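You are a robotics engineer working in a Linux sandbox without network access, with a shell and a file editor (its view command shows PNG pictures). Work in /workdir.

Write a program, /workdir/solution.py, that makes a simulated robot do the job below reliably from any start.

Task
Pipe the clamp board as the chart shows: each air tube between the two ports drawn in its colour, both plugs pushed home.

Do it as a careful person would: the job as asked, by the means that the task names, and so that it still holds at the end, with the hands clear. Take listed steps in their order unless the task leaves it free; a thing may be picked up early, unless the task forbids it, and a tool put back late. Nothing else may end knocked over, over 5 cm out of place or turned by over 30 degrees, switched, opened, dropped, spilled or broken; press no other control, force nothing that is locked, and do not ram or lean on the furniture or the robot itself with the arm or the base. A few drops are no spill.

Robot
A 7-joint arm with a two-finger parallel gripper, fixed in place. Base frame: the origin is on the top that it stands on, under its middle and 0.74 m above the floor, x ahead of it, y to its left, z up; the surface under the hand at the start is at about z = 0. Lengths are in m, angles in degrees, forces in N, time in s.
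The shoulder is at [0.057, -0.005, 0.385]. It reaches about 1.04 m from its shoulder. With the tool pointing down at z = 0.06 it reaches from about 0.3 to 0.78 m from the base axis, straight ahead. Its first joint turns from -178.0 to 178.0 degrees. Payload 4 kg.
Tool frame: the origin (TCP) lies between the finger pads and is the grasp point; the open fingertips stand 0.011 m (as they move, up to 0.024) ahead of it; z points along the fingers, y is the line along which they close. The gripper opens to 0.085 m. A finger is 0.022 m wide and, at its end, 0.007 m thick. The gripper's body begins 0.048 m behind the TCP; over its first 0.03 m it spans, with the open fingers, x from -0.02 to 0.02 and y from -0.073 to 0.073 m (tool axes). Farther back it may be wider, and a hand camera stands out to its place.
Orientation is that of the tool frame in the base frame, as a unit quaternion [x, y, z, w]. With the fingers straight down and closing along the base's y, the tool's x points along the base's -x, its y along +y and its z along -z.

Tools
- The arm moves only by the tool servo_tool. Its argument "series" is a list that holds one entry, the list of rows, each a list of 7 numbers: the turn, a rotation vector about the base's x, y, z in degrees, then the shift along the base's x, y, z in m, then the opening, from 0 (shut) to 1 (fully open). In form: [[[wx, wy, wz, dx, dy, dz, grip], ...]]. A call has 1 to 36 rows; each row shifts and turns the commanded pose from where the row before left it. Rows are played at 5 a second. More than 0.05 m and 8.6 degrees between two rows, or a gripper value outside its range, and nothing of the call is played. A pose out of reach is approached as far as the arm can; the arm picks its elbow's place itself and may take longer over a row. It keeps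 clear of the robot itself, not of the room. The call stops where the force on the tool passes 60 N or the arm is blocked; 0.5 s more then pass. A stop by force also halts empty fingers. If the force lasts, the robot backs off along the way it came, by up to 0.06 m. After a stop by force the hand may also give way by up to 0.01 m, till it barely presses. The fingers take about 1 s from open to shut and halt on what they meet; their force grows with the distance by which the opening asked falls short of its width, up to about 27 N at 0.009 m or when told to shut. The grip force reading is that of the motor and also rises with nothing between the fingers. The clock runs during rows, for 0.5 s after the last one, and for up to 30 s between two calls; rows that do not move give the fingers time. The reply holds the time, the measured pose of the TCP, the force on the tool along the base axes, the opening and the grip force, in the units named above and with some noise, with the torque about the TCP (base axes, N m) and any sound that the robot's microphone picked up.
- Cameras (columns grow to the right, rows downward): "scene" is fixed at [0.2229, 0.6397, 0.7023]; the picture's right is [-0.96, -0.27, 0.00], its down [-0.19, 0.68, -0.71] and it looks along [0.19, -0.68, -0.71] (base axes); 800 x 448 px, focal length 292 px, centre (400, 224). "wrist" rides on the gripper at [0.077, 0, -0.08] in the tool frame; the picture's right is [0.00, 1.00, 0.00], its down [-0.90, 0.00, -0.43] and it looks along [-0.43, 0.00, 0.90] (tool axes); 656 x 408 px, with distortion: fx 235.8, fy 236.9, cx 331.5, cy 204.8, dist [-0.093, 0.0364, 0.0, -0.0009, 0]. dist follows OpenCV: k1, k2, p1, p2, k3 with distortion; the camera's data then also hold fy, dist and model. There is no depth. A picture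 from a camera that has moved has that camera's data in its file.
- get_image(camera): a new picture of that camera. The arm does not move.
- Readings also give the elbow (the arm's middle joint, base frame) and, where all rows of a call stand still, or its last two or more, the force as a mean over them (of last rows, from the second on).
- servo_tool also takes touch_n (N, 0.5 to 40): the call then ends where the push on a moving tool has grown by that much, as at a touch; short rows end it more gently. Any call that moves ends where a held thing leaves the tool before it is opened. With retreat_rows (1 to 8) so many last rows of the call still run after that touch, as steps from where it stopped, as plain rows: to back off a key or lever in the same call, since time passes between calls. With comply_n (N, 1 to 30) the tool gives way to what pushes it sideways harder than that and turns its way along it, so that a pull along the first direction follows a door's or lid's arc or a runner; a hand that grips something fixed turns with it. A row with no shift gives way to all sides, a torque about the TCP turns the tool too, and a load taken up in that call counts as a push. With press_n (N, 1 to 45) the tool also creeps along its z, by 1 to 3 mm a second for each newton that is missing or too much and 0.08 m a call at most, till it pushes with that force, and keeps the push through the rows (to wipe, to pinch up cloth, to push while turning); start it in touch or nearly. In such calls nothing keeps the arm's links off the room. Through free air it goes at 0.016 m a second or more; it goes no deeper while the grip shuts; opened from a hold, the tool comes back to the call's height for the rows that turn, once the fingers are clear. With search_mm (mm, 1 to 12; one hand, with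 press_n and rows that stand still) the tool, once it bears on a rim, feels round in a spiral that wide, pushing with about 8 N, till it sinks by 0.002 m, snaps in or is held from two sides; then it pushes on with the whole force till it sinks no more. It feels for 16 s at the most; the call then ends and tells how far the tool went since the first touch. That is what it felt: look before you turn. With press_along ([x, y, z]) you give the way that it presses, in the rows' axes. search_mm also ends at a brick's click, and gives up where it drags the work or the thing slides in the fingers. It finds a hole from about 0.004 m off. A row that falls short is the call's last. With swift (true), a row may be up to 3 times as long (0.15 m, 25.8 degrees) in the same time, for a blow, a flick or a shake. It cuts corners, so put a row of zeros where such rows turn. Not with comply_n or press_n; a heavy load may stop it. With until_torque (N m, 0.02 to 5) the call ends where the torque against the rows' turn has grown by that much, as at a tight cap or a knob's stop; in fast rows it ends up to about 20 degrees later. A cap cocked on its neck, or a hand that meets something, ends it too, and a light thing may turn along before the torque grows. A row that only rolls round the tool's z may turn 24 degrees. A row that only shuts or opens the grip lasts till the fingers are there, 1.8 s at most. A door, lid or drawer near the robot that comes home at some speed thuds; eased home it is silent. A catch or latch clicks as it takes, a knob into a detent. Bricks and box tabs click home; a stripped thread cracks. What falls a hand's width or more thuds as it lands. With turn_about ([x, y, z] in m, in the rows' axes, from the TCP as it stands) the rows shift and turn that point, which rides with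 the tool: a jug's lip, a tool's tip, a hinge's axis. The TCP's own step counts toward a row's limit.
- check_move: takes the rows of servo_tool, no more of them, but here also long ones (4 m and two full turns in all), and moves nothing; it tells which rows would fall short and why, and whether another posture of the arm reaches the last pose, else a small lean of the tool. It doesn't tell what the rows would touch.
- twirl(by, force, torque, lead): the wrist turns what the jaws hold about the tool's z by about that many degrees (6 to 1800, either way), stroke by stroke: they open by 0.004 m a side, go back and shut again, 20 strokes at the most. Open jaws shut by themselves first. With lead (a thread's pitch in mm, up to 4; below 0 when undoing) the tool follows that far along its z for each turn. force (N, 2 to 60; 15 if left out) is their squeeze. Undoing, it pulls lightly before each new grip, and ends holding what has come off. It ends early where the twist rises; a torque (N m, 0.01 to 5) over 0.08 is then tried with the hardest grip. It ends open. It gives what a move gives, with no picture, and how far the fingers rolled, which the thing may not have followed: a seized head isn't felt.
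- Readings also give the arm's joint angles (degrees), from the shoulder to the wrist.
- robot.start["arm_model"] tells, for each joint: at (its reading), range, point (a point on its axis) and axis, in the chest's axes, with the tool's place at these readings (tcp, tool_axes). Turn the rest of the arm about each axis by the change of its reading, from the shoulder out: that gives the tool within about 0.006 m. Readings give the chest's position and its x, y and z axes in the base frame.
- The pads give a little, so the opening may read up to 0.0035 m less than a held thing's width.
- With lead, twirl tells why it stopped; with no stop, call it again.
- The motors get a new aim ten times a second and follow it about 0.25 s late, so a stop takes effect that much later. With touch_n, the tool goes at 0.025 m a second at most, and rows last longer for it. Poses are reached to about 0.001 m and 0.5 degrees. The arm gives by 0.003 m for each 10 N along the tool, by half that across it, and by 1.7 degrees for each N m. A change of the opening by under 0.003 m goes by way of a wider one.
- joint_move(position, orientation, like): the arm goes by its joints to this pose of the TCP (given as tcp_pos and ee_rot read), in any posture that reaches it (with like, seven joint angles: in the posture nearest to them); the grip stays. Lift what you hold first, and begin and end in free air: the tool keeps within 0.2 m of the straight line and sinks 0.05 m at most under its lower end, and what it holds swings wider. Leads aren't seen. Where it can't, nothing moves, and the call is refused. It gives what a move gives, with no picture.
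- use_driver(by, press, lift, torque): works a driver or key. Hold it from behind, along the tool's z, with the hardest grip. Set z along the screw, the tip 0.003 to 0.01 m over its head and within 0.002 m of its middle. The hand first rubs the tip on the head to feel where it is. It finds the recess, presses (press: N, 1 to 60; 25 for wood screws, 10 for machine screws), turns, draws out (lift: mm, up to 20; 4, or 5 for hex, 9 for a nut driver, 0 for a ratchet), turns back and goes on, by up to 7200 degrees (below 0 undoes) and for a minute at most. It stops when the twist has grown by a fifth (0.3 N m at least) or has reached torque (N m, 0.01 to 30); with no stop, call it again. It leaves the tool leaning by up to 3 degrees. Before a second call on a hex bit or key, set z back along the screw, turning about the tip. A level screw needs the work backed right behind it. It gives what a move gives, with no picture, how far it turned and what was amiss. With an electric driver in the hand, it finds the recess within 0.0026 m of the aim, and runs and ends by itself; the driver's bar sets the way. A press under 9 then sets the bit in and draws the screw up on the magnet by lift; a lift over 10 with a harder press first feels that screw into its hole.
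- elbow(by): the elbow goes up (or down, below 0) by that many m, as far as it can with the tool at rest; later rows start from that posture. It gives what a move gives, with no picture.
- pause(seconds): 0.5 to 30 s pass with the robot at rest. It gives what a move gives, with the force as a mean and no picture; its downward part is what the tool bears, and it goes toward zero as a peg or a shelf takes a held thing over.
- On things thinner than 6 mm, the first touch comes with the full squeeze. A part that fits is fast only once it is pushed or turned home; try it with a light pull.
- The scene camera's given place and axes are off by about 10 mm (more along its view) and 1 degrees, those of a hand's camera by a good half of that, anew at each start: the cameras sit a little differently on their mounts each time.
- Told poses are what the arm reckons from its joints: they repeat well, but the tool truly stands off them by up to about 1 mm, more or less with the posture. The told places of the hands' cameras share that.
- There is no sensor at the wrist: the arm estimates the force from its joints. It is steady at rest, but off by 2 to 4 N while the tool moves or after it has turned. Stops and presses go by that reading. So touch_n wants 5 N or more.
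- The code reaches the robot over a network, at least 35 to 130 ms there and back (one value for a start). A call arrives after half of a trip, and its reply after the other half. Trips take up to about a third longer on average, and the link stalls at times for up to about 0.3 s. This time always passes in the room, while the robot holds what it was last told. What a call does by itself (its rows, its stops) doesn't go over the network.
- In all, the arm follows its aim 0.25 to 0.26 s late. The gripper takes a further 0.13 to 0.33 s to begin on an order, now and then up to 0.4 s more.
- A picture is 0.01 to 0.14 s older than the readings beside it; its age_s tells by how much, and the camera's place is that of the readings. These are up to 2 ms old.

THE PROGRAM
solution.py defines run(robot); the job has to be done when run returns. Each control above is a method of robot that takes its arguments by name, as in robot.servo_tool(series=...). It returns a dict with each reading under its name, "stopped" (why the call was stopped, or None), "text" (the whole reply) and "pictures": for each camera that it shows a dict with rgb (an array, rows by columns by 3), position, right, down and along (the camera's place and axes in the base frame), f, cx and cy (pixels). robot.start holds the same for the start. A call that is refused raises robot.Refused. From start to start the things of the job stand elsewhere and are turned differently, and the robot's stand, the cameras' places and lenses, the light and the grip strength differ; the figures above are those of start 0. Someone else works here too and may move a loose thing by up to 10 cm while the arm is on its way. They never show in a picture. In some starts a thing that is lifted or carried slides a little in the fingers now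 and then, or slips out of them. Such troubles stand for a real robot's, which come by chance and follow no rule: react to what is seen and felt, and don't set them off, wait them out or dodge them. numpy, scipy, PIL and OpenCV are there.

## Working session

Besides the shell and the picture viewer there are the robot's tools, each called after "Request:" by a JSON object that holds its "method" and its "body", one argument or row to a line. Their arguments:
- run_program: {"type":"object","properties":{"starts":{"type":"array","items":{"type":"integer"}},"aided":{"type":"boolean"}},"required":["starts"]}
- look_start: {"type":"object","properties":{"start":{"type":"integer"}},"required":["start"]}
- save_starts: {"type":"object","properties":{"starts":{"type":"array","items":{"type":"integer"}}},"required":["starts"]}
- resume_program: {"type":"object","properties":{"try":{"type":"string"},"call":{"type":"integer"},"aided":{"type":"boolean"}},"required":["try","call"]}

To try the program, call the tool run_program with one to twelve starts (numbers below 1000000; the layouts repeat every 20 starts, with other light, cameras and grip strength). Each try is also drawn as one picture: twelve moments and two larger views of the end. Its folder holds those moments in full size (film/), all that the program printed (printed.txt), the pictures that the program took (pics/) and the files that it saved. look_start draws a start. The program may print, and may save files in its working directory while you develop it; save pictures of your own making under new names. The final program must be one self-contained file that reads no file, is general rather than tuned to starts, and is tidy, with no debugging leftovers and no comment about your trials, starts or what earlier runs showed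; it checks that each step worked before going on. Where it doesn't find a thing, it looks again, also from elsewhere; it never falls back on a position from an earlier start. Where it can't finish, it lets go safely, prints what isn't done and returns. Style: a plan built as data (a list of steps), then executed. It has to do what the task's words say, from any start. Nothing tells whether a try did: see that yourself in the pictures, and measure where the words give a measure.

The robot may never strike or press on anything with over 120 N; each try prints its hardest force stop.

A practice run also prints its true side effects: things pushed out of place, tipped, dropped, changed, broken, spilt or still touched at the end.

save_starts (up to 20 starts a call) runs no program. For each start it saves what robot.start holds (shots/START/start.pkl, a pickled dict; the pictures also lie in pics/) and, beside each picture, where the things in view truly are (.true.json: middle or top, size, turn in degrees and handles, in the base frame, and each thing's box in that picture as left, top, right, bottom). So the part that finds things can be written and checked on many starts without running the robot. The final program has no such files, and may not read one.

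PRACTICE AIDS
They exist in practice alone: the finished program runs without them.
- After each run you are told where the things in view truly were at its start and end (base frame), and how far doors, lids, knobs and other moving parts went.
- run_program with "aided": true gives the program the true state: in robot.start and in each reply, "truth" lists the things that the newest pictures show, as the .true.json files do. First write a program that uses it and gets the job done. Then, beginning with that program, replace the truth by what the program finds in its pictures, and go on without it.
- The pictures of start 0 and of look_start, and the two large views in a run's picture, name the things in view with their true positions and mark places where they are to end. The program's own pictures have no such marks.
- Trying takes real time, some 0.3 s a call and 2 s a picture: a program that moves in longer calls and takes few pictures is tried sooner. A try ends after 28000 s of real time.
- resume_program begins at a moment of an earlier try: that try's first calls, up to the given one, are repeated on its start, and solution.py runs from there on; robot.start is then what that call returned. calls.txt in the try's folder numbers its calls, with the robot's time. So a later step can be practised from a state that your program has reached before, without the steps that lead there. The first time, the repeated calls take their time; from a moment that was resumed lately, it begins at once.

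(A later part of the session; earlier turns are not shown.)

```bash
cd /workdir; cat > dev/base0.py <<'E'
import numpy as np, pickle, time, os
from scipy.spatial.transform import Rotation as Rot
def down(psi, pitch=0.0):
    c,s=np.cos(np.radians(psi)),np.sin(np.radians(psi))
    R=np.array([[c,s,0],[s,-c,0],[0,0,-1.]])
    return R@Rot.from_euler('y',pitch,degrees=True).as_matrix()
class Arm:
    def __init__(s,robot):
        s.r=robot; s.log=[]; s.up(robot.start); s.grip=1.0 if s.gap>0.08 else 0.0
    def up(s,r):
        s.last=r; s.p=np.array(r['tcp_pos']); s.R=Rot.from_quat(r['ee_rot']).as_matrix(); s.gap=r['finger_gap']; return r
    def move(s,p=None,R=None,grip=None,step=0.03,hold=0,verbose=True,**kw):
        p=s.p if p is None else np.array(p,float); R=s.R if R is None else R
        if grip is not None: s.grip=grip
        w=Rot.from_matrix(R@s.R.T).as_rotvec(degrees=True); d=p-s.p
        n=int(max(1,np.ceil(np.linalg.norm(d)/step),np.ceil(np.linalg.norm(w)/8)))
        rows=[[*(w/n),*(d/n),s.grip]]*n+[[0]*6+[s.grip]]*hold
        for i in range(0,len(rows),36):
            r=s.up(s.r.servo_tool(series=[[[float(x) for x in row] for row in rows[i:i+36]]],**kw))
            if r['stopped']: break
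        if verbose: print('move',np.round(p,4),'->',s.p,'rerr',np.round(Rot.from_matrix(R@s.R.T).as_rotvec(degrees=True),2),'F',r['wrist_force'],'M',r['moment'],'gap',s.gap,r['grip_force'],'q',r['joint angles'],r['stopped'],r.get('sound'),'t',r['time'],list(r['pictures']))
        return r
    def pic(s,cam='wrist'):
        r=s.r.get_image(camera=cam); c=r['pictures'][cam]
        s.log.append(dict(cam=cam,pic=c,p=s.p,R=s.R,gap=s.gap,q=s.last['joint angles'],truth=r.get('truth')))
        pickle.dump(s.log,open('log.pkl','wb'))
        return r
E
cat > dev/e1.py <<'E'
def run(robot):
    t0=time.time(); print(os.getcwd())
    a=Arm(robot)
    r=a.move([a.p[0],a.p[1],0.42]); print(r['text']); print(list(r))
    a.move([0.5,0.33,0.42],down(90)); r=a.pic(); print(r['text'],list(r), time.time()-t0)
    a.move([0.5,0.33,0.25],down(90)); a.pic()
    for x in (0.3,0.5,0.7):
        a.move([x,0.30,0.10],down(90)); a.pic()
    for x in (0.7,0.5,0.3):
        a.move([x,0.27,0.05],down(90),grip=0.5); a.pic()
    a.pic('scene')
    a.move([0.5,0.30,0.07],down(90,-30),grip=1); a.pic()
    a.move([0.5,0.27,0.06],down(90,-55),grip=1); a.pic(); a.pic('scene')
    a.move([0.5,0.30,0.12],down(90),grip=0.12); a.pic()
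    a.move([0.5,0.30,0.12],down(30),grip=0); a.pic()
    a.move([0.5,0.30,0.12],down(150),grip=1); a.pic()
    a.move([0.46,0.32,0.06],down(90)); a.move([0.46,0.32,0.05],down(0)); a.pic()
    a.move([0.46,0.32,0.02],down(0)); a.pic()
    print(time.time()-t0)
E
cat dev/base0.py dev/e1.py > solution.py; python3 -c "
exec(open('dev/base0.py').read()); print(down(90,-30).round(2))"
```

```text
[[ 0.    1.   -0.  ]
 [ 0.87 -0.   -0.5 ]
 [-0.5   0.   -0.87]]
```

Request:
{"method": "run_program", "body": {
  "starts": [0],
  "aided": true
}}

```text
start 0: the program ran to its end; ended at 37 s after 34 calls; force stops 0; side effects: none; picture: runs/003_start0/film.png
truly, at the start (base frame, m): green air tube middle [0.719, 0.417, 0.004]; green tube plug middle [0.906, 0.407, 0.005], turned -38.0 degrees; green tube plug middle [0.533, 0.435, 0.005], turned 62.0 degrees; red air tube middle [0.177, 0.395, 0.004]; red tube plug middle [0.358, 0.443, 0.005], turned -72.0 degrees; red tube plug middle [-0.005, 0.355, 0.005], turned 97.0 degrees; orange air tube middle [0.777, 0.335, 0.006]; orange tube plug middle [0.949, 0.27, 0.005], turned 76.0 degrees; orange tube plug middle [0.628, 0.443, 0.006], turned 166.0 degrees; yellow air tube middle [0.306, 0.276, 0.004]; yellow tube plug middle [0.492, 0.253, 0.005], turned -92.0 degrees; yellow tube plug middle [0.122, 0.306, 0.005], turned 77.0 degrees; blue air tube middle [0.636, 0.348, 0.004]; blue tube plug middle [0.819, 0.385, 0.005], turned -66.0 degrees; blue tube plug middle [0.451, 0.318, 0.005], turned 87.0 degrees
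truly, at the end (base frame, m): green air tube middle [0.719, 0.417, 0.004]; green tube plug middle [0.906, 0.407, 0.005], turned -38.0 degrees; green tube plug middle [0.533, 0.435, 0.005], turned 62.0 degrees; red air tube middle [0.177, 0.395, 0.004]; red tube plug middle [0.358, 0.443, 0.005], turned -72.0 degrees; red tube plug middle [-0.005, 0.355, 0.005], turned 97.0 degrees; orange air tube middle [0.777, 0.335, 0.006]; orange tube plug middle [0.949, 0.27, 0.005], turned 76.0 degrees; orange tube plug middle [0.628, 0.443, 0.006], turned 166.0 degrees; yellow air tube middle [0.306, 0.276, 0.004]; yellow tube plug middle [0.492, 0.253, 0.005], turned -92.0 degrees; yellow tube plug middle [0.122, 0.306, 0.005], turned 77.0 degrees; blue air tube middle [0.636, 0.348, 0.004]; blue tube plug middle [0.819, 0.385, 0.005], turned -66.0 degrees; blue tube plug middle [0.451, 0.318, 0.005], turned 87.0 degrees
8  0.08 -0.  ] F [0.0, 1.9, -1.8] M [-0.01, -0.26, -0.15] gap 0.0853 0.0 q [19.4, 54.8, -25.9, 87.5, 30.7, 44.9, 32.2] None None t 10.6 []
move [0.7 0.3 0.1] -> [0.6999 0.3002 0.0996] rerr [ 0.24  0.24 -0.16] F [-0.2, 2.4, -0.8] M [-0.19, -0.29, 0.08] gap 0.0853 0.0 q [19.1, 76.5, -27.1, 31.5, 27.5, 75.3, 56.6] None None t 12.8 []
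move [0.7  0.27 0.05] -> [0.7001 0.2699 0.051 ] rerr [-0.08 -0.24 -0.16] F [-0.1, 1.7, -2.0] M [-0.14, -0.21, 0.05] gap 0.0428 0.1 q [15.8, 78.3, -26.5, 37.2, 27.8, 68.6, 57.5] None None t 14.4 []
move [0.5  0.27 0.05] -> [0.4993 0.2689 0.0503] rerr [ 0.    0.16 -0.  ] F [0.3, 2.1, -1.2] M [0.04, -0.32, 0.04] gap 0.0428 0.0 q [17.8, 58.2, -22.8, 91.6, 33.3, 36.9, 32.0] None None t 16.5 []
move [0.3  0.27 0.05] -> [0.3004 0.2704 0.0503] rerr [-0.08  0.08 -0.  ] F [1.4, 1.6, -2.4] M [0.01, -0.03, 0.02] gap 0.0428 0.1 q [41.8, 48.0, -8.8, 122.9, 35.5, 11.4, 7.2] None None t 18.6 []
move [0.5  0.3  0.07] -> [0.4998 0.3004 0.0708] rerr [-0.08 -0.35  0.26] F [-0.3, 1.6, -1.6] M [-0.29, -0.05, -0.05] gap 0.0848 0.0 q [41.8, 69.1, -9.1, 60.5, 29.0, 76.5, 29.7] None None t 20.7 []
move [0.5  0.27 0.06] -> [0.4994 0.2703 0.0581] rerr [ 0.27  0.32 -0.08] F [-0.1, 0.7, -1.3] M [-0.11, 0.0, -0.18] gap 0.0848 0.0 q [49.8, 87.1, -0.9, 36.0, 33.7, 102.5, 33.1] None None t 22.4 []
move [0.5  0.3  0.12] -> [0.5001 0.2997 0.121 ] rerr [-0.16  0.32 -0.32] F [-0.5, 2.8, -1.7] M [-0.28, -0.3, -0.02] gap 0.0101 0.1 q [22.2, 51.2, -20.7, 87.7, 23.1, 44.9, 38.1] None None t 24.7 []
move [0.5  0.3  0.12] -> [0.5008 0.3001 0.1203] rerr [-0.41 -0.23 -0.02] F [-0.1, 2.7, -2.6] M [-0.25, -0.31, 0.13] gap 0.0 21.9 q [30.5, 49.5, -5.6, 87.6, 5.5, 43.1, -8.2] None None t 26.9 []
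move [0.5  0.3  0.12] -> [0.4986 0.2994 0.12  ] rerr [-0.08  0.14 -0.09] F [-0.8, 1.7, -1.3] M [-0.2, -0.16, -0.04] gap 0.0853 0.1 q [14.5, 55.0, -35.2, 87.5, 38.3, 49.7, 86.7] None None t 30.6 []
move [0.46 0.32 0.06] -> [0.4607 0.3209 0.0597] rerr [-0.   -0.16  0.65] F [-0.2, 0.9, -1.1] M [0.06, -0.23, 0.0] gap 0.0853 0.0 q [28.4, 55.8, -16.8, 92.0, 24.0, 35.9, 31.5] None None t 33.0 []
move [0.46 0.32 0.05] -> [0.4597 0.3192 0.0498] rerr [-0.11  0.11 -0.34] F [0.5, 2.4, -3.0] M [-0.1, -0.4, 0.14] gap 0.0853 0.0 q [41.3, 55.0, 4.7, 93.2, -7.2, 32.0, -32.2] None None t 36.0 []
move [0.46 0.32 0.02] -> [0.4595 0.3201 0.0202] rerr [ 0.34 -0.11  0.11] F [0.4, 2.5, -0.5] M [-0.11, -0.36, 0.3] gap 0.0853 0.0 q [41.6, 58.7, 4.7, 92.0, -7.5, 30.1, -32.6] None None t 37.0 []
36.526968240737915
```

```bash
cd /workdir; ls -R runs/003_start0 | head -80; head -50 runs/003_start0/printed.txt; head runs/003_start0/calls.txt | cut -c1-300
cat > dev/mont.py <<'E'
import sys,cv2,numpy as np
def mont(files,out='v/z.png',cols=2,scale=1.0,labels=None):
    ims=[cv2.imread(f) if isinstance(f,str) else f for f in files]
    h=max(i.shape[0] for i in ims); w=max(i.shape[1] for i in ims)
    o=[]
    for k,(f,i) in enumerate(zip(files,ims)):
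        c=np.zeros((h,w,3),np.uint8); c[:i.shape[0],:i.shape[1]]=i
        if scale!=1: c=cv2.resize(c,None,fx=scale,fy=scale,interpolation=cv2.INTER_CUBIC if scale>1 else cv2.INTER_AREA)
        t=labels[k] if labels else (f.split('/')[-1][:-4] if isinstance(f,str) else str(k))
        cv2.putText(c,str(t),(3,14),0,0.5,(0,0,255),1); o.append(c)
    while len(o)%cols: o.append(o[0]*0)
    cv2.imwrite(out,np.vstack([np.hstack(o[j:j+cols]) for j in range(0,len(o),cols)]))
if __name__=='__main__': mont(sys.argv[3:],cols=int(sys.argv[1]),scale=float(sys.argv[2]))
E
python3 dev/mont.py 2 1.2 $(ls runs/003_start0/pics/*wrist.png | sed -n 2,9p)
```

```text
runs/003_start0:
calls.txt
film
film.png
log.pkl
pics
printed.txt
solution.py

runs/003_start0/film:
00_0s.png
01_6s.png
02_6s.png
03_13s.png
04_19s.png
05_19s.png
06_19s.png
07_23s.png
08_31s.png
09_36s.png
10_36s.png
11_37s.png

runs/003_start0/pics:
000_scene.json
000_scene.png
000_wrist.json
000_wrist.png
003_wrist.json
003_wrist.png
006_wrist.json
006_wrist.png
008_wrist.json
008_wrist.png
010_wrist.json
010_wrist.png
013_wrist.json
013_wrist.png
015_wrist.json
015_wrist.png
017_wrist.json
017_wrist.png
020_wrist.json
020_wrist.png
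021_scene.json
021_scene.png
023_wrist.json
023_wrist.png
025_wrist.json
025_wrist.png
026_scene.json
026_scene.png
028_wrist.json
028_wrist.png
030_wrist.json
030_wrist.png
033_wrist.json
033_wrist.png
037_wrist.json
037_wrist.png
039_wrist.json
039_wrist.png
/workdir/runs/003_start0
move [0.4244 0.1033 0.42  ] -> [0.4242 0.1032 0.4198] rerr [0. 0. 0.] F [-0.3, -0.5, -1.4] M [-0.02, 0.0, -0.16] gap 0.0853 0.0 q [-31.2, 20.0, -64.3, 91.6, 18.2, 80.0, 145.1] None None t 1.3 []
time: 1.3
tcp_pos: [0.4242, 0.1032, 0.4198]
ee_rot: [0.0, 1.0, 0.0, 0.0]
wrist_force: [-0.3, -0.5, -1.4]
moment: [-0.02, 0.0, -0.16]
finger_gap: 0.0853
grip_force: 0.0
joint angles: [-31.2, 20.0, -64.3, 91.6, 18.2, 80.0, 145.1]
elbow: [0.1741, -0.0791, 0.782]
joints allow a turn about the tool's z of: [340.0, -70.0]
chest position: [0.0, -0.0001, 0.3847]
chest axes: [[1.0, 0.0, 0.0], [0.0, 1.0, 0.0], [0.0, 0.0, 1.0]]
['stopped', 'text', 'time', 'tcp_pos', 'ee_rot', 'wrist_force', 'moment', 'finger_gap', 'grip_force', 'joint angles', 'elbow', "joints allow a turn about the tool's z of", 'chest position', 'chest axes', 'truth', 'pictures']
move [0.5  0.33 0.42] -> [0.5004 0.3297 0.4192] rerr [ 0.32 -0.32  0.16] F [-1.4, 1.0, -1.3] M [0.13, -0.53, -0.01] gap 0.0853 0.2 q [22.3, 38.0, -32.9, 55.2, 19.5, 91.8, 41.0] None None t 4.2 []
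taken ['stopped', 'text', 'taken', 'truth', 'pictures'] 3.9107377529144287
move [0.5  0.33 0.25] -> [0.4995 0.3304 0.25  ] rerr [-0.16  0.   -0.  ] F [-1.7, 2.2, 0.1] M [-0.21, -0.59, -0.06] gap 0.0853 0.1 q [20.6, 44.0, -30.3, 77.0, 22.6, 64.8, 36.7] None None t 6.1 []
move [0.3 0.3 0.1] -> [0.2994 0.3    0.1008] rerr [-0.32  0.16 -0.  ] F [0.5, 1.6, -1.3] M [0.02, -0.14, 0.05] gap 0.0853 0.1 q [37.6, 42.6, -19.2, 118.7, 33.4, 23.6, 7.0] None None t 8.6 []
move [0.5 0.3 0.1] -> [0.5002 0.2997 0.0992] rerr [ 0.08  0.08 -0.  ] F [0.0, 1.9, -1.8] M [-0.01, -0.26, -0.15] gap 0.0853 0.0 q [19.4, 54.8, -25.9, 87.5, 30.7, 44.9, 32.2] None None t 10.6 []
move [0.7 0.3 0.1] -> [0.6999 0.3002 0.0996] rerr [ 0.24  0.24 -0.16] F [-0.2, 2.4, -0.8] M [-0.19, -0.29, 0.08] gap 0.0853 0.0 q [19.1, 76.5, -27.1, 31.5, 27.5, 75.3, 56.6] None None t 12.8 []
move [0.7  0.27 0.05] -> [0.7001 0.2699 0.051 ] rerr [-0.08 -0.24 -0.16] F [-0.1, 1.7, -2.0] M [-0.14, -0.21, 0.05] gap 0.0428 0.1 q [15.8, 78.3, -26.5, 37.2, 27.8, 68.6, 57.5] None None t 14.4 []
move [0.5  0.27 0.05] -> [0.4993 0.2689 0.0503] rerr [ 0.    0.16 -0.  ] F [0.3, 2.1, -1.2] M [0.04, -0.32, 0.04] gap 0.0428 0.0 q [17.8, 58.2, -22.8, 91.6, 33.3, 36.9, 32.0] None None t 16.5 []
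move [0.3  0.27 0.05] -> [0.3004 0.2704 0.0503] rerr [-0.08  0.08 -0.  ] F [1.4, 1.6, -2.4] M [0.01, -0.03, 0.02] gap 0.0428 0.1 q [41.8, 48.0, -8.8, 122.9, 35.5, 11.4, 7.2] None None t 18.6 []
move [0.5  0.3  0.07] -> [0.4998 0.3004 0.0708] rerr [-0.08 -0.35  0.26] F [-0.3, 1.6, -1.6] M [-0.29, -0.05, -0.05] gap 0.0848 0.0 q [41.8, 69.1, -9.1, 60.5, 29.0, 76.5, 29.7] None None t 20.7 []
move [0.5  0.27 0.06] -> [0.4994 0.2703 0.0581] rerr [ 0.27  0.32 -0.08] F [-0.1, 0.7, -1.3] M [-0.11, 0.0, -0.18] gap 0.0848 0.0 q [49.8, 87.1, -0.9, 36.0, 33.7, 102.5, 33.1] None None t 22.4 []
move [0.5  0.3  0.12] -> [0.5001 0.2997 0.121 ] rerr [-0.16  0.32 -0.32] F [-0.5, 2.8, -1.7] M [-0.28, -0.3, -0.02] gap 0.0101 0.1 q [22.2, 51.2, -20.7, 87.7, 23.1, 44.9, 38.1] None None t 24.7 []
move [0.5  0.3  0.12] -> [0.5008 0.3001 0.1203] rerr [-0.41 -0.23 -0.02] F [-0.1, 2.7, -2.6] M [-0.25, -0.31, 0.13] gap 0.0 21.9 q [30.5, 49.5, -5.6, 87.6, 5.5, 43.1, -8.2] None None t 26.9 []
move [0.5  0.3  0.12] -> [0.4986 0.2994 0.12  ] rerr [-0.08  0.14 -0.09] F [-0.8, 1.7, -1.3] M [-0.2, -0.16, -0.04] gap 0.0853 0.1 q [14.5, 55.0, -35.2, 87.5, 38.3, 49.7, 86.7] None None t 30.6 []
move [0.46 0.32 0.06] -> [0.4607 0.3209 0.0597] rerr [-0.   -0.16  0.65] F [-0.2, 0.9, -1.1] M [0.06, -0.23, 0.0] gap 0.0853 0.0 q [28.4, 55.8, -16.8, 92.0, 24.0, 35.9, 31.5] None None t 33.0 []
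move [0.46 0.32 0.05] -> [0.4597 0.3192 0.0498] rerr [-0.11  0.11 -0.34] F [0.5, 2.4, -3.0] M [-0.1, -0.4, 0.14] gap 0.0853 0.0 q [41.3, 55.0, 4.7, 93.2, -7.2, 32.0, -32.2] None None t 36.0 []
move [0.46 0.32 0.02] -> [0.4595 0.3201 0.0202] rerr [ 0.34 -0.11  0.11] F [0.4, 2.5, -0.5] M [-0.11, -0.36, 0.3] gap 0.0853 0.0 q [41.6, 58.7, 4.7, 92.0, -7.5, 30.1, -32.6] None None t 37.0 []
36.526968240737915
1 1.3 s servo_tool
2 4.2 s servo_tool
3 4.3 s get_image
4 6.1 s servo_tool
5 6.2 s get_image
6 8.6 s servo_tool
7 8.6 s get_image
8 10.6 s servo_tool
9 10.7 s get_image
10 12.8 s servo_tool
```

View /workdir/v/z.png

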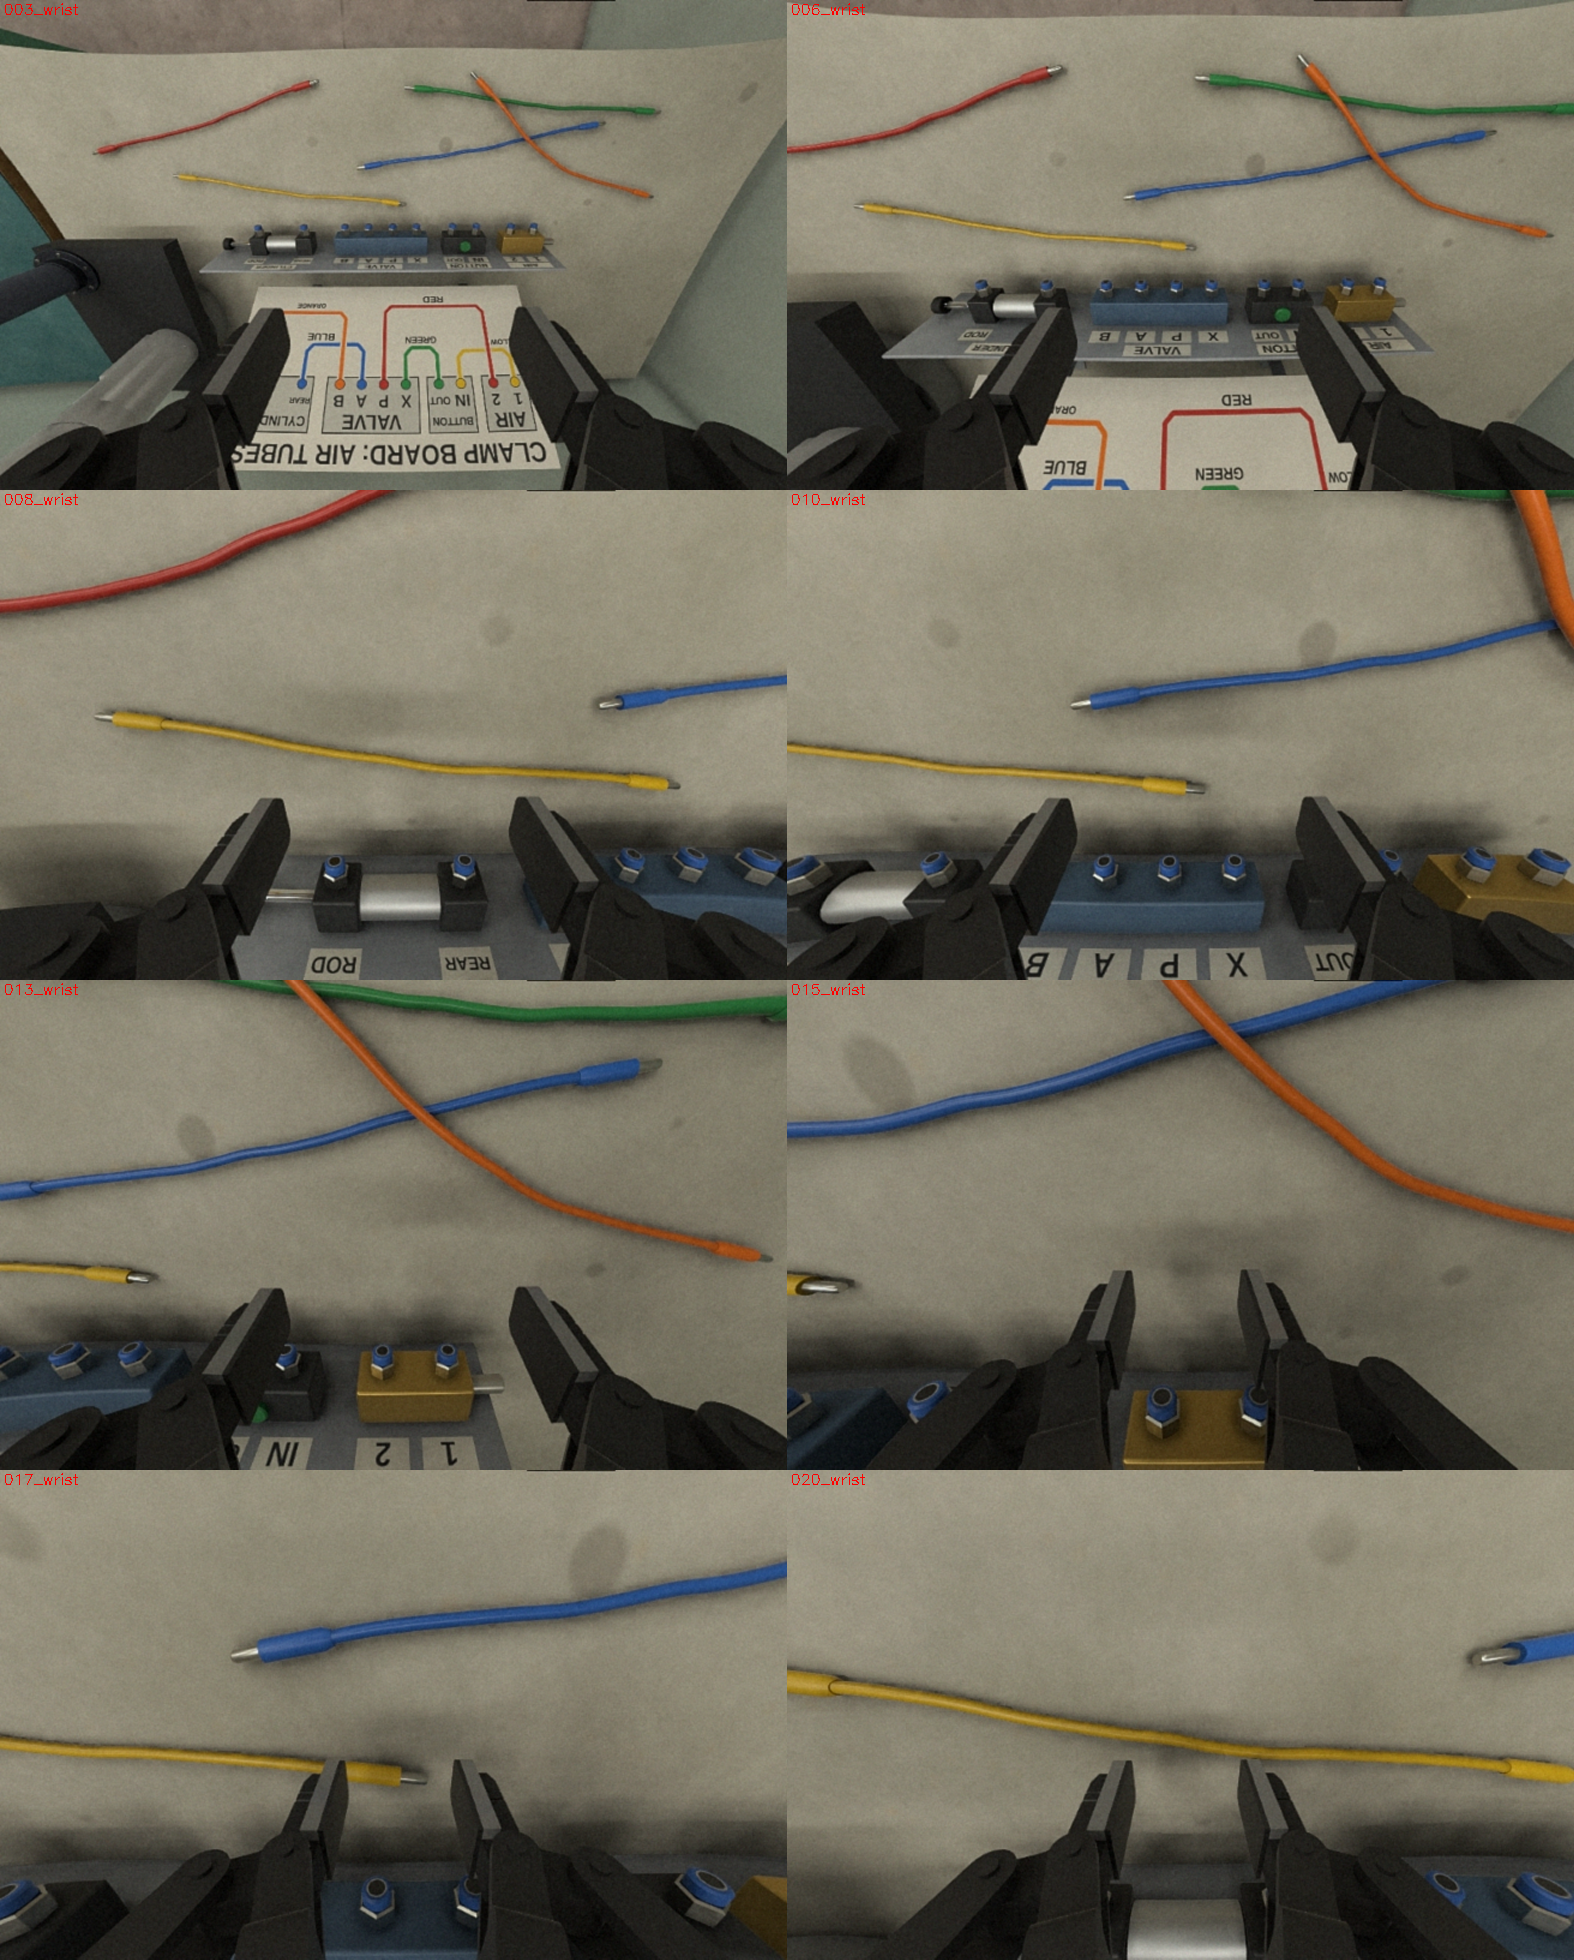

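```bash
cd /workdir; cd runs/003_start0/pics; F="$PWD"; cd /workdir; python3 dev/mont.py 2 1.0 $F/023_wrist.png $F/025_wrist.png $F/028_wrist.png $F/030_wrist.png $F/037_wrist.png $F/039_wrist.png $F/021_scene.png $F/026_scene.png
```

```text
(no output)
```

View /workdir/v/z.png

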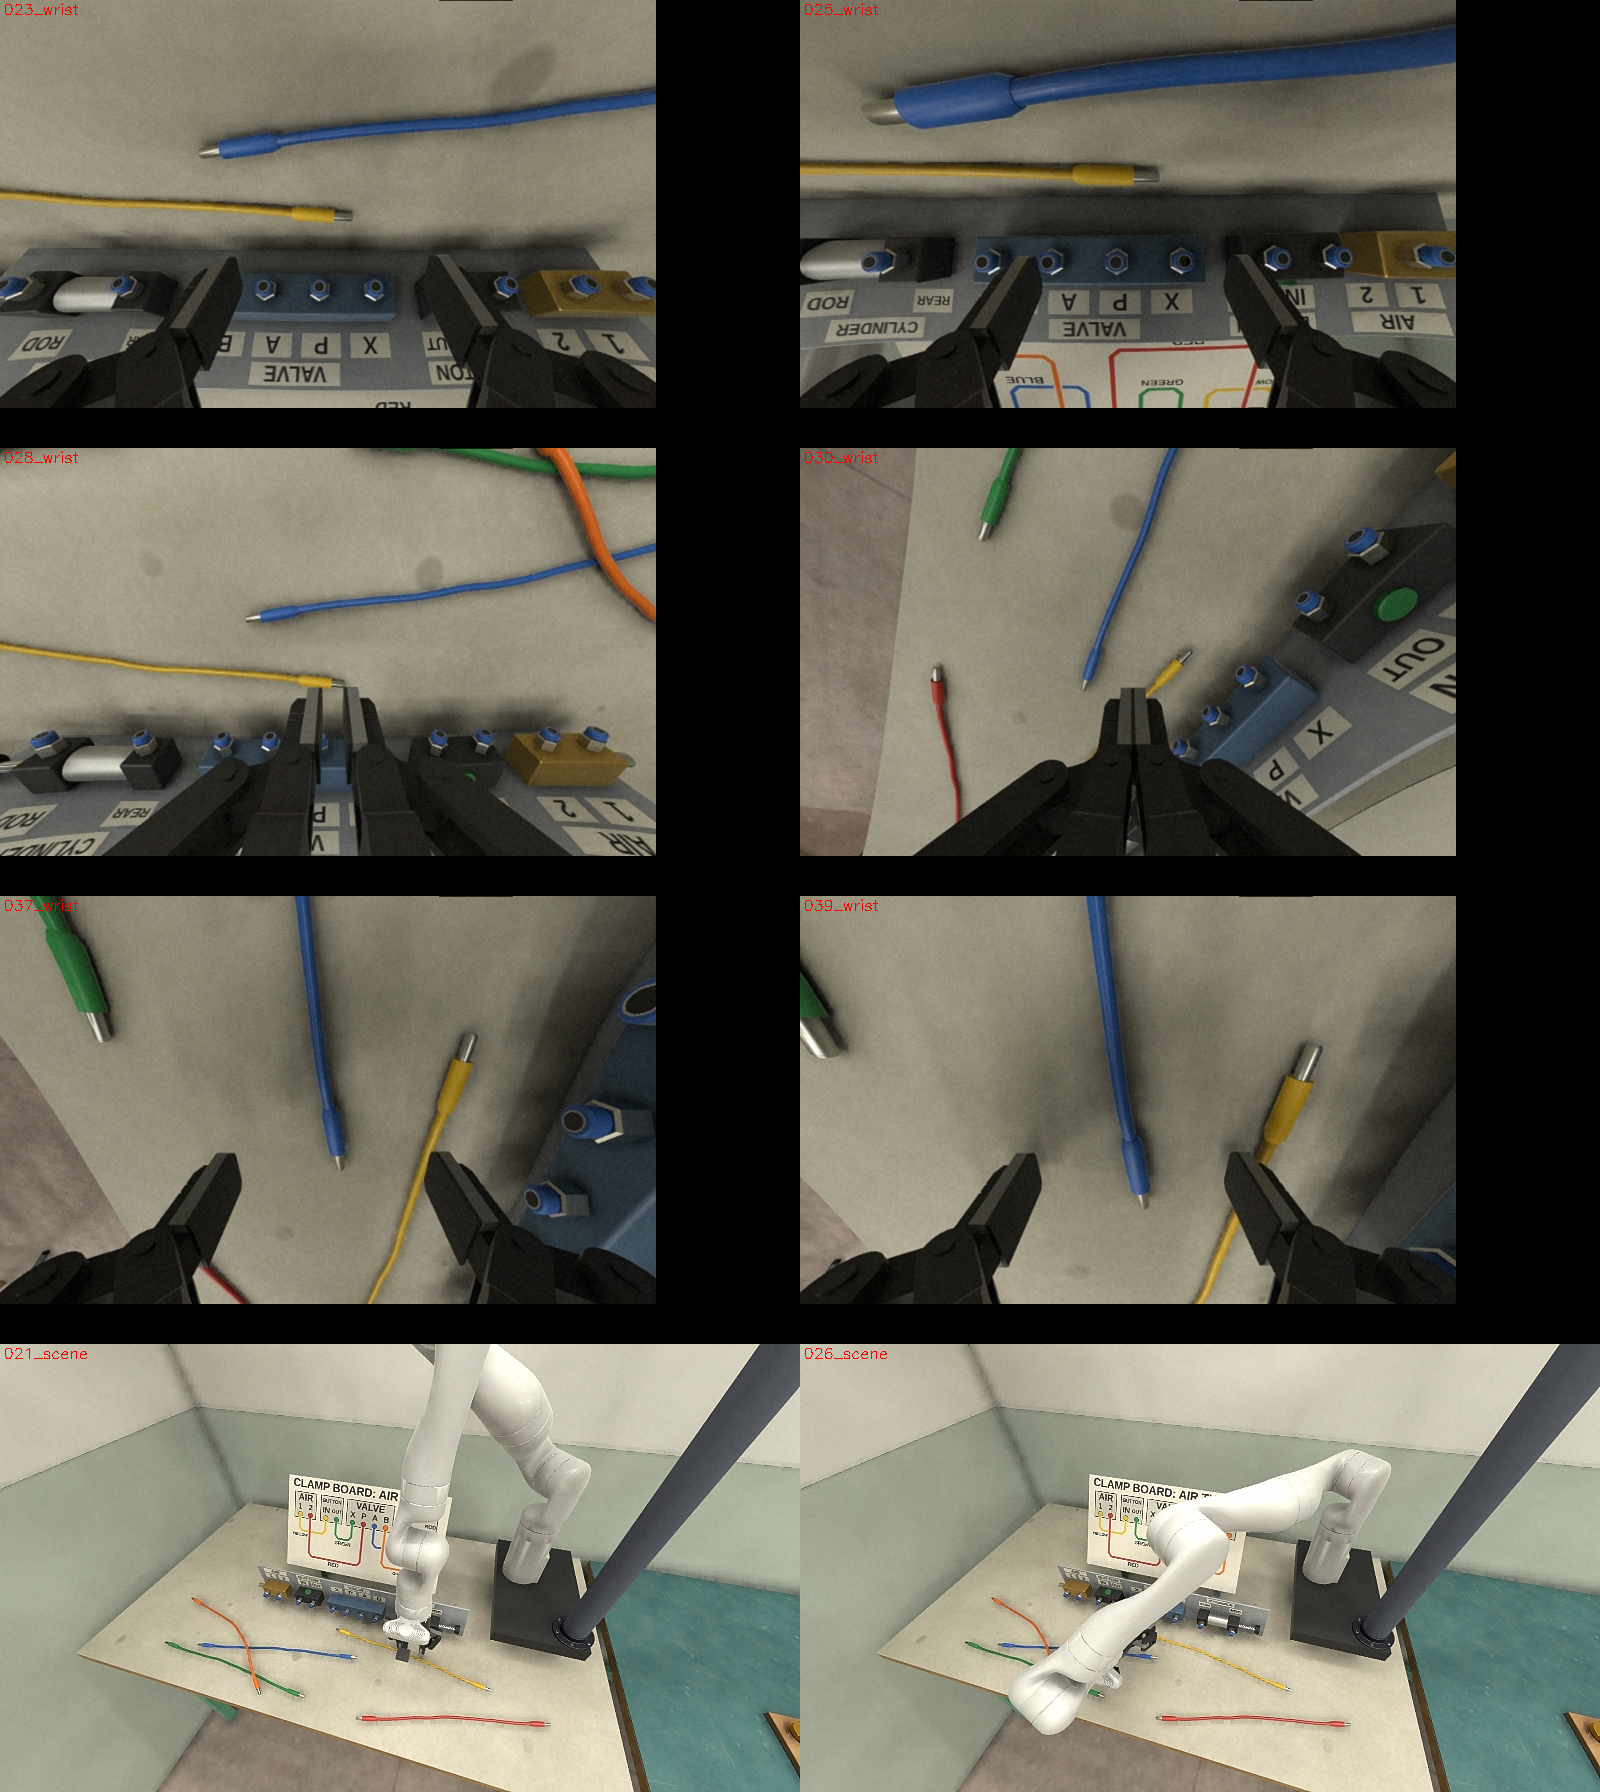

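```bash
cd /workdir; cat > dev/t2.py <<'E'
import pickle,numpy as np,cv2,sys
sys.path.insert(0,'dev'); from mont import mont
from scipy.spatial.transform import Rotation as Rot
from scipy.optimize import least_squares
from scipy import ndimage as ndi
L=[l for l in pickle.load(open('runs/003_start0/log.pkl','rb')) if l['cam']=='wrist']
for l in L:
    c=l['pic']; Rc=np.array([c['right'],c['down'],c['along']]).T
    l['m']=np.r_[l['R'].T@(c['position']-l['p']),(l['R'].T@Rc).ravel()]
M=np.array([l['m'] for l in L]); print(M.mean(0).round(5),M.std(0).round(5))
def proj(c,P,m=np.zeros(6)):
    Rc=np.array([c['right'],c['down'],c['along']]).T
    o=c['position']+Rc@m[:3]; Rc=Rc@Rot.from_rotvec(m[3:6]).as_matrix()
    q=(P-o)@Rc; x=q[...,0]/q[...,2]; y=q[...,1]/q[...,2]; k1,k2,p1,p2,k3=c['dist']; r=x*x+y*y; g=1+k1*r+k2*r*r
    return np.stack([c['cx']+c['f']*(x*g+2*p1*x*y+p2*(r+2*x*x)),c['cy']+c['fy']*(y*g+p1*(r+2*y*y)+2*p2*x*y)],-1)
man={3:((1168-787)/1.2,(863-490)/1.2),6:(376/1.2,(1888-1470)/1.2),8:(319,286),9:(317,260)}
s=least_squares(lambda P:np.concatenate([proj(L[i]['pic'],P)-uv for i,uv in man.items()]),[.5,.22,.04]); print(s.x,s.fun)
P0=s.x
us=[985,1046,1105,1140,1176,1211,1263,1298,1348,1381]
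xs=[least_squares(lambda x:proj(L[1]['pic'],np.r_[x,P0[1:]])[0]-(u-787)/1.2,[.5]).x[0] for u in us]; print(np.round(xs,4))
P=np.array([[x,*P0[1:]] for x in xs]); m=np.zeros(6)
g=np.arange(-40,41)*0.0003
for it in range(3):
    obs=[];tiles=[]
    for i,l in enumerate(L):
        c=l['pic']
        for k,p in enumerate(P):
            d=c['position']-p; D=np.linalg.norm(d)
            uv=proj(c,p,m)
            if D>0.33 or d[1]/D<0.4 or not(10<uv[0]<646 and 10<uv[1]<398) or d@c['along']>0: continue
            G=p+np.stack(np.broadcast_arrays(g[None],0,g[:,None]),-1)
            UV=proj(c,G,m).astype('f4'); t=cv2.remap(c['rgb'].astype('f4'),UV,None,cv2.INTER_CUBIC)
            r=np.hypot(g[None],g[:,None]); 
            K=(((r>0.0042)&(r<0.0055))/((r>0.0042)&(r<0.0055)).sum()-((r<0.0038)&(r>0.002))/((r<0.0038)&(r>0.002)).sum())[20:61,20:61]
            b=t[...,2]-0.5*t[...,0]; sc=cv2.filter2D(b,-1,K); sc[r>0.007]=0
            j=np.unravel_index(sc.argmax(),sc.shape)
            if sc[j]>20: obs.append((i,k,UV[j])); tiles.append(np.clip(t[...,::-1]*1.5,0,255).astype('u1'))
    def res(x): return np.concatenate([proj(L[i]['pic'],x[6:].reshape(-1,3)[k],x[:6])-uv for i,k,uv in obs]+[x[:3]/0.005*0.2,x[3:6]/0.01*.2,(x[6:]-P.ravel())*1])
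    s=least_squares(res,np.r_[m,P.ravel()],loss='soft_l1',f_scale=0.3); m=s.x[:6]; P=s.x[6:].reshape(-1,3)
    print(len(obs),np.median(abs(s.fun[:2*len(obs)])),m[:3].round(4),np.degrees(m[3:]).round(2))
print(P.round(4)); print(np.diff(P[:,0]).round(4))
mont(tiles,cols=12,scale=1.5,labels=[f'{i},{k}' for i,k,_ in obs])
pickle.dump((m,P),open('dev/cal0.pkl','wb'))
E
python3 dev/t2.py
```

```text
[ 7.6910e-02 -1.6000e-04 -8.0140e-02 -8.7000e-04 -9.0303e-01 -4.2955e-01
  1.0000e+00 -6.2000e-04 -7.3000e-04  3.9000e-04 -4.2955e-01  9.0302e-01] [3.80e-04 2.30e-04 2.60e-04 1.07e-03 5.60e-04 1.14e-03 2.00e-05 9.90e-04
 1.12e-03 1.06e-03 1.15e-03 5.50e-04]
[0.48943685 0.22319022 0.05135413] [ 0.04274179  1.17424121  0.4680342  -1.36691603  0.14806192  1.39887963
 -0.7293517  -0.40361197]
[0.256  0.3332 0.4049 0.4464 0.4887 0.5297 0.5913 0.6336 0.6959 0.7383]
34 0.11390519252493903 [-0.0004  0.0005  0.01  ] [-0.02  0.03 -0.04]
55 0.16487041769744337 [-0.0006  0.0004  0.01  ] [-0.09  0.1   0.28]
54 0.1694035078155025 [-0.0007  0.0004  0.0101] [-0.08  0.11  0.26]
[[0.259  0.23   0.0509]
 [0.3397 0.2306 0.0508]
 [0.4096 0.2307 0.0511]
 [0.4493 0.2303 0.0508]
 [0.4892 0.23   0.0508]
 [0.5292 0.23   0.0507]
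 [0.5892 0.2301 0.0506]
 [0.6292 0.2303 0.0507]
 [0.6892 0.2301 0.0504]
 [0.729  0.2303 0.0505]]
[0.0808 0.0698 0.0397 0.0399 0.0399 0.0601 0.0399 0.0601 0.0398]
```

View /workdir/v/z.png

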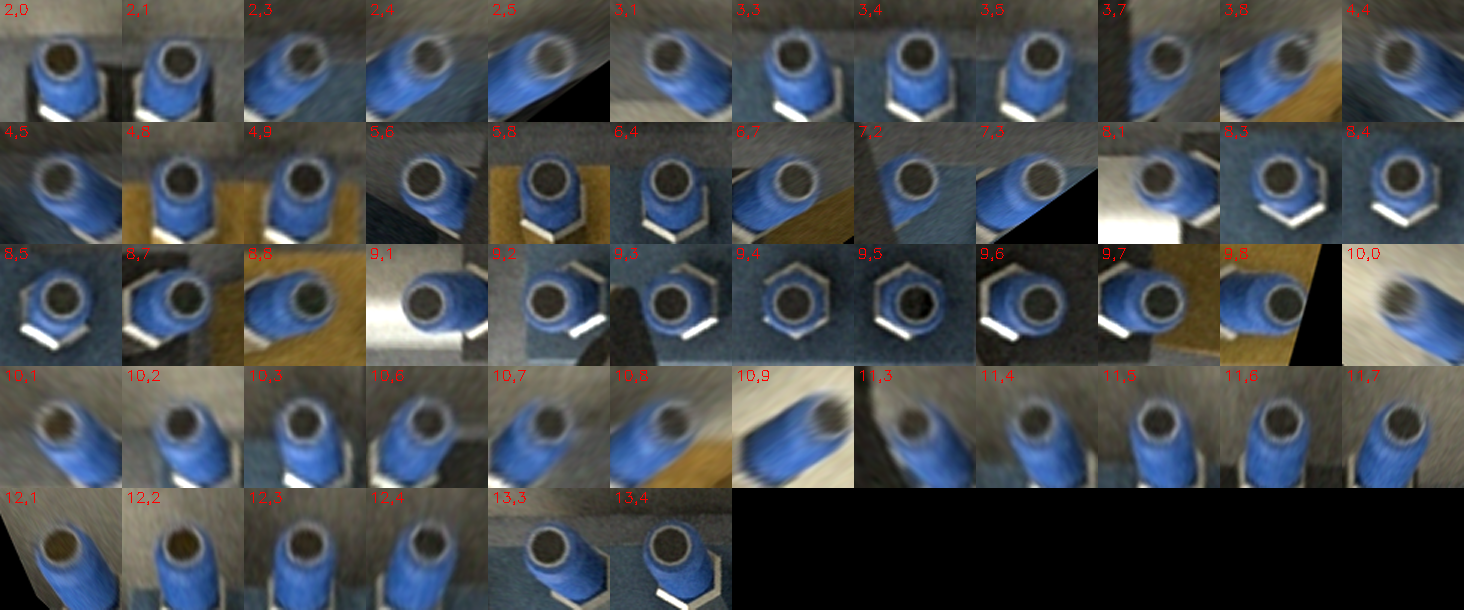

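```bash
cd /workdir; cat > dev/e2.py <<'E'
def run(robot):
    a=Arm(robot)
    def tr(col='blue'):
        r=a.pic('scene')
        for t in r['truth']['things'] if isinstance(r['truth'],dict) else r['truth']:
            if col in t['name']: print('   ',t)
    a.move([0.46,0.32,0.40],down(90),step=0.045)
    a.move([0.46,0.32,0.06],down(8.5),grip=0.35,step=0.045)
    g=[0.4585,0.3193,0.026]
    a.move(g,down(8.5)); a.move(g,down(8.5)); a.pic()
    a.move(g,down(8.5),grip=0,hold=3); a.pic()
    a.move([0.4585,0.3193,0.07],down(8.5)); a.pic(); tr()
    a.move([0.4493,0.275,0.0712],down(90)); a.move([0.4493,0.265,0.0712],down(90)); a.move([0.4493,0.265,0.0712],down(90),hold=2); a.pic(); tr()
    for y in np.arange(0.262,0.240,-0.002):
        r=a.move([0.4493,y,0.0712],down(90),hold=2)
        if 'sound' in r['text']: print(r['text'])
        if r['wrist_force'][1]>25: break
    a.pic(); tr()
    a.move(grip=0.3,hold=3); a.pic()
    a.move(a.p+[0,0,0.05]); a.pic(); tr()
E
cat dev/base0.py dev/e2.py > solution.py
```

```text
(no output)
```

Request:
{"method": "run_program", "body": {
  "starts": [0],
  "aided": true
}}

```text
start 0: the program ran to its end; ended at 33 s after 34 calls; force stops 0; side effects: none; picture: runs/004_start0/film.png
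truly, at the start (base frame, m): green air tube middle [0.719, 0.417, 0.004]; green tube plug middle [0.906, 0.407, 0.005], turned -38.0 degrees; green tube plug middle [0.533, 0.435, 0.005], turned 62.0 degrees; red air tube middle [0.177, 0.395, 0.004]; red tube plug middle [0.358, 0.443, 0.005], turned -72.0 degrees; red tube plug middle [-0.005, 0.355, 0.005], turned 97.0 degrees; orange air tube middle [0.777, 0.335, 0.006]; orange tube plug middle [0.949, 0.27, 0.005], turned 76.0 degrees; orange tube plug middle [0.628, 0.443, 0.006], turned 166.0 degrees; yellow air tube middle [0.306, 0.276, 0.004]; yellow tube plug middle [0.492, 0.253, 0.005], turned -92.0 degrees; yellow tube plug middle [0.122, 0.306, 0.005], turned 77.0 degrees; blue air tube middle [0.636, 0.348, 0.004]; blue tube plug middle [0.819, 0.385, 0.005], turned -66.0 degrees; blue tube plug middle [0.451, 0.318, 0.005], turned 87.0 degrees
truly, at the end (base frame, m): green air tube middle [0.719, 0.417, 0.004]; green tube plug middle [0.906, 0.407, 0.005], turned -79.0 degrees; green tube plug middle [0.533, 0.435, 0.005], turned 69.0 degrees; red air tube middle [0.177, 0.395, 0.004]; red tube plug middle [0.358, 0.443, 0.005], turned -72.0 degrees; red tube plug middle [-0.005, 0.355, 0.005], turned 97.0 degrees; orange air tube middle [0.777, 0.336, 0.006]; orange tube plug middle [0.949, 0.268, 0.005], turned 75.0 degrees; orange tube plug middle [0.625, 0.442, 0.006], turned -145.0 degrees; yellow air tube middle [0.306, 0.276, 0.004]; yellow tube plug middle [0.492, 0.253, 0.005], turned -92.0 degrees; yellow tube plug middle [0.122, 0.306, 0.005], turned 77.0 degrees; blue air tube middle [0.563, 0.352, 0.021]; blue tube plug middle [0.739, 0.39, 0.005], turned -88.0 degrees; blue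 tube plug middle [0.45, 0.238, 0.05], turned -5.0 degrees
49] F [4.5, 9.4, -2.2] M [-0.4, -0.14, 0.08] gap 0.0097 26.6 q [16.5, 52.7, -25.2, 102.8, 38.4, 33.0, 24.6] None None t 23.3 []
move [0.4493 0.248  0.0712] -> [0.4498 0.2503 0.0716] rerr [-0.24  0.08 -0.08] F [4.8, 11.6, -2.7] M [-0.16, -0.24, 0.08] gap 0.0097 26.0 q [16.2, 52.7, -25.2, 102.9, 38.2, 32.9, 24.6] None None t 24.5 []
move [0.4493 0.246  0.0712] -> [0.4496 0.2464 0.0716] rerr [-0.4   0.24 -0.08] F [4.3, 12.3, -2.1] M [-0.07, -0.53, 0.18] gap 0.0097 27.2 q [15.7, 52.5, -25.1, 103.6, 38.5, 32.3, 24.7] None None t 25.6 []
move [0.4493 0.244  0.0712] -> [0.4499 0.2453 0.0714] rerr [ 0.    0.16 -0.  ] F [5.4, 14.1, -1.6] M [-0.03, -0.55, 0.14] gap 0.0097 26.5 q [15.9, 52.5, -25.0, 103.3, 38.4, 32.8, 24.6] None None t 26.8 []
move [0.4493 0.242  0.0712] -> [0.4498 0.2452 0.0715] rerr [-0.24 -0.08 -0.16] F [6.8, 17.6, -3.6] M [0.06, -0.52, 0.18] gap 0.0097 26.6 q [15.5, 52.6, -25.3, 103.3, 38.2, 32.8, 25.2] None None t 28.0 []
move [0.4493 0.24   0.0712] -> [0.4497 0.2449 0.0718] rerr [-0.81  0.16 -0.16] F [9.1, 24.5, -5.7] M [0.16, -0.38, 0.18] gap 0.0097 26.5 q [15.1, 52.4, -25.3, 103.9, 38.4, 31.9, 25.2] None None t 29.2 []
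    {'name': 'blue air tube', 'centre': [0.563, 0.352, 0.021], 'corners': [[0.452, 0.287, 0.049], [0.449, 0.258, 0.051], [0.719, 0.39, 0.005], [0.719, 0.39, 0.005]], 'top_z': 0.051}
    {'name': 'blue tube plug', 'centre': [0.739, 0.39, 0.005], 'size': [0.01, 0.01, 0.044], 'yaw': -87.0, 'tilt': 91, 'foot_top_z': [-0.001, 0.012]}
    {'name': 'blue tube plug', 'centre': [0.45, 0.238, 0.05], 'size': [0.01, 0.01, 0.044], 'yaw': -39.0, 'tilt': 89, 'foot_top_z': [0.045, 0.056]}
move [0.4497 0.2449 0.0718] -> [0.4498 0.245  0.0717] rerr [0. 0. 0.] F [-0.7, 2.5, -1.8] M [-0.2, -0.4, 0.06] gap 0.0256 0.0 q [15.2, 52.4, -25.3, 103.8, 38.4, 31.9, 25.2] None None t 31.6 []
move [0.4498 0.245  0.1217] -> [0.445  0.2291 0.1188] rerr [ 1.94 -0.98  0.89] F [-0.5, 3.0, -2.5] M [-0.28, -0.25, 0.17] gap 0.0256 0.0 q [12.5, 47.1, -28.7, 103.8, 34.5, 39.6, 28.0] None None t 32.6 []
    {'name': 'blue air tube', 'centre': [0.563, 0.352, 0.021], 'corners': [[0.453, 0.287, 0.048], [0.45, 0.258, 0.05], [0.719, 0.39, 0.005], [0.719, 0.39, 0.005]], 'top_z': 0.05}
    {'name': 'blue tube plug', 'centre': [0.739, 0.39, 0.005], 'size': [0.01, 0.01, 0.044], 'yaw': -88.0, 'tilt': 91, 'foot_top_z': [-0.001, 0.011]}
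    {'name': 'blue tube plug', 'centre': [0.45, 0.238, 0.05], 'size': [0.01, 0.01, 0.044], 'yaw': -5.0, 'tilt': 90, 'foot_top_z': [0.045, 0.055]}
```

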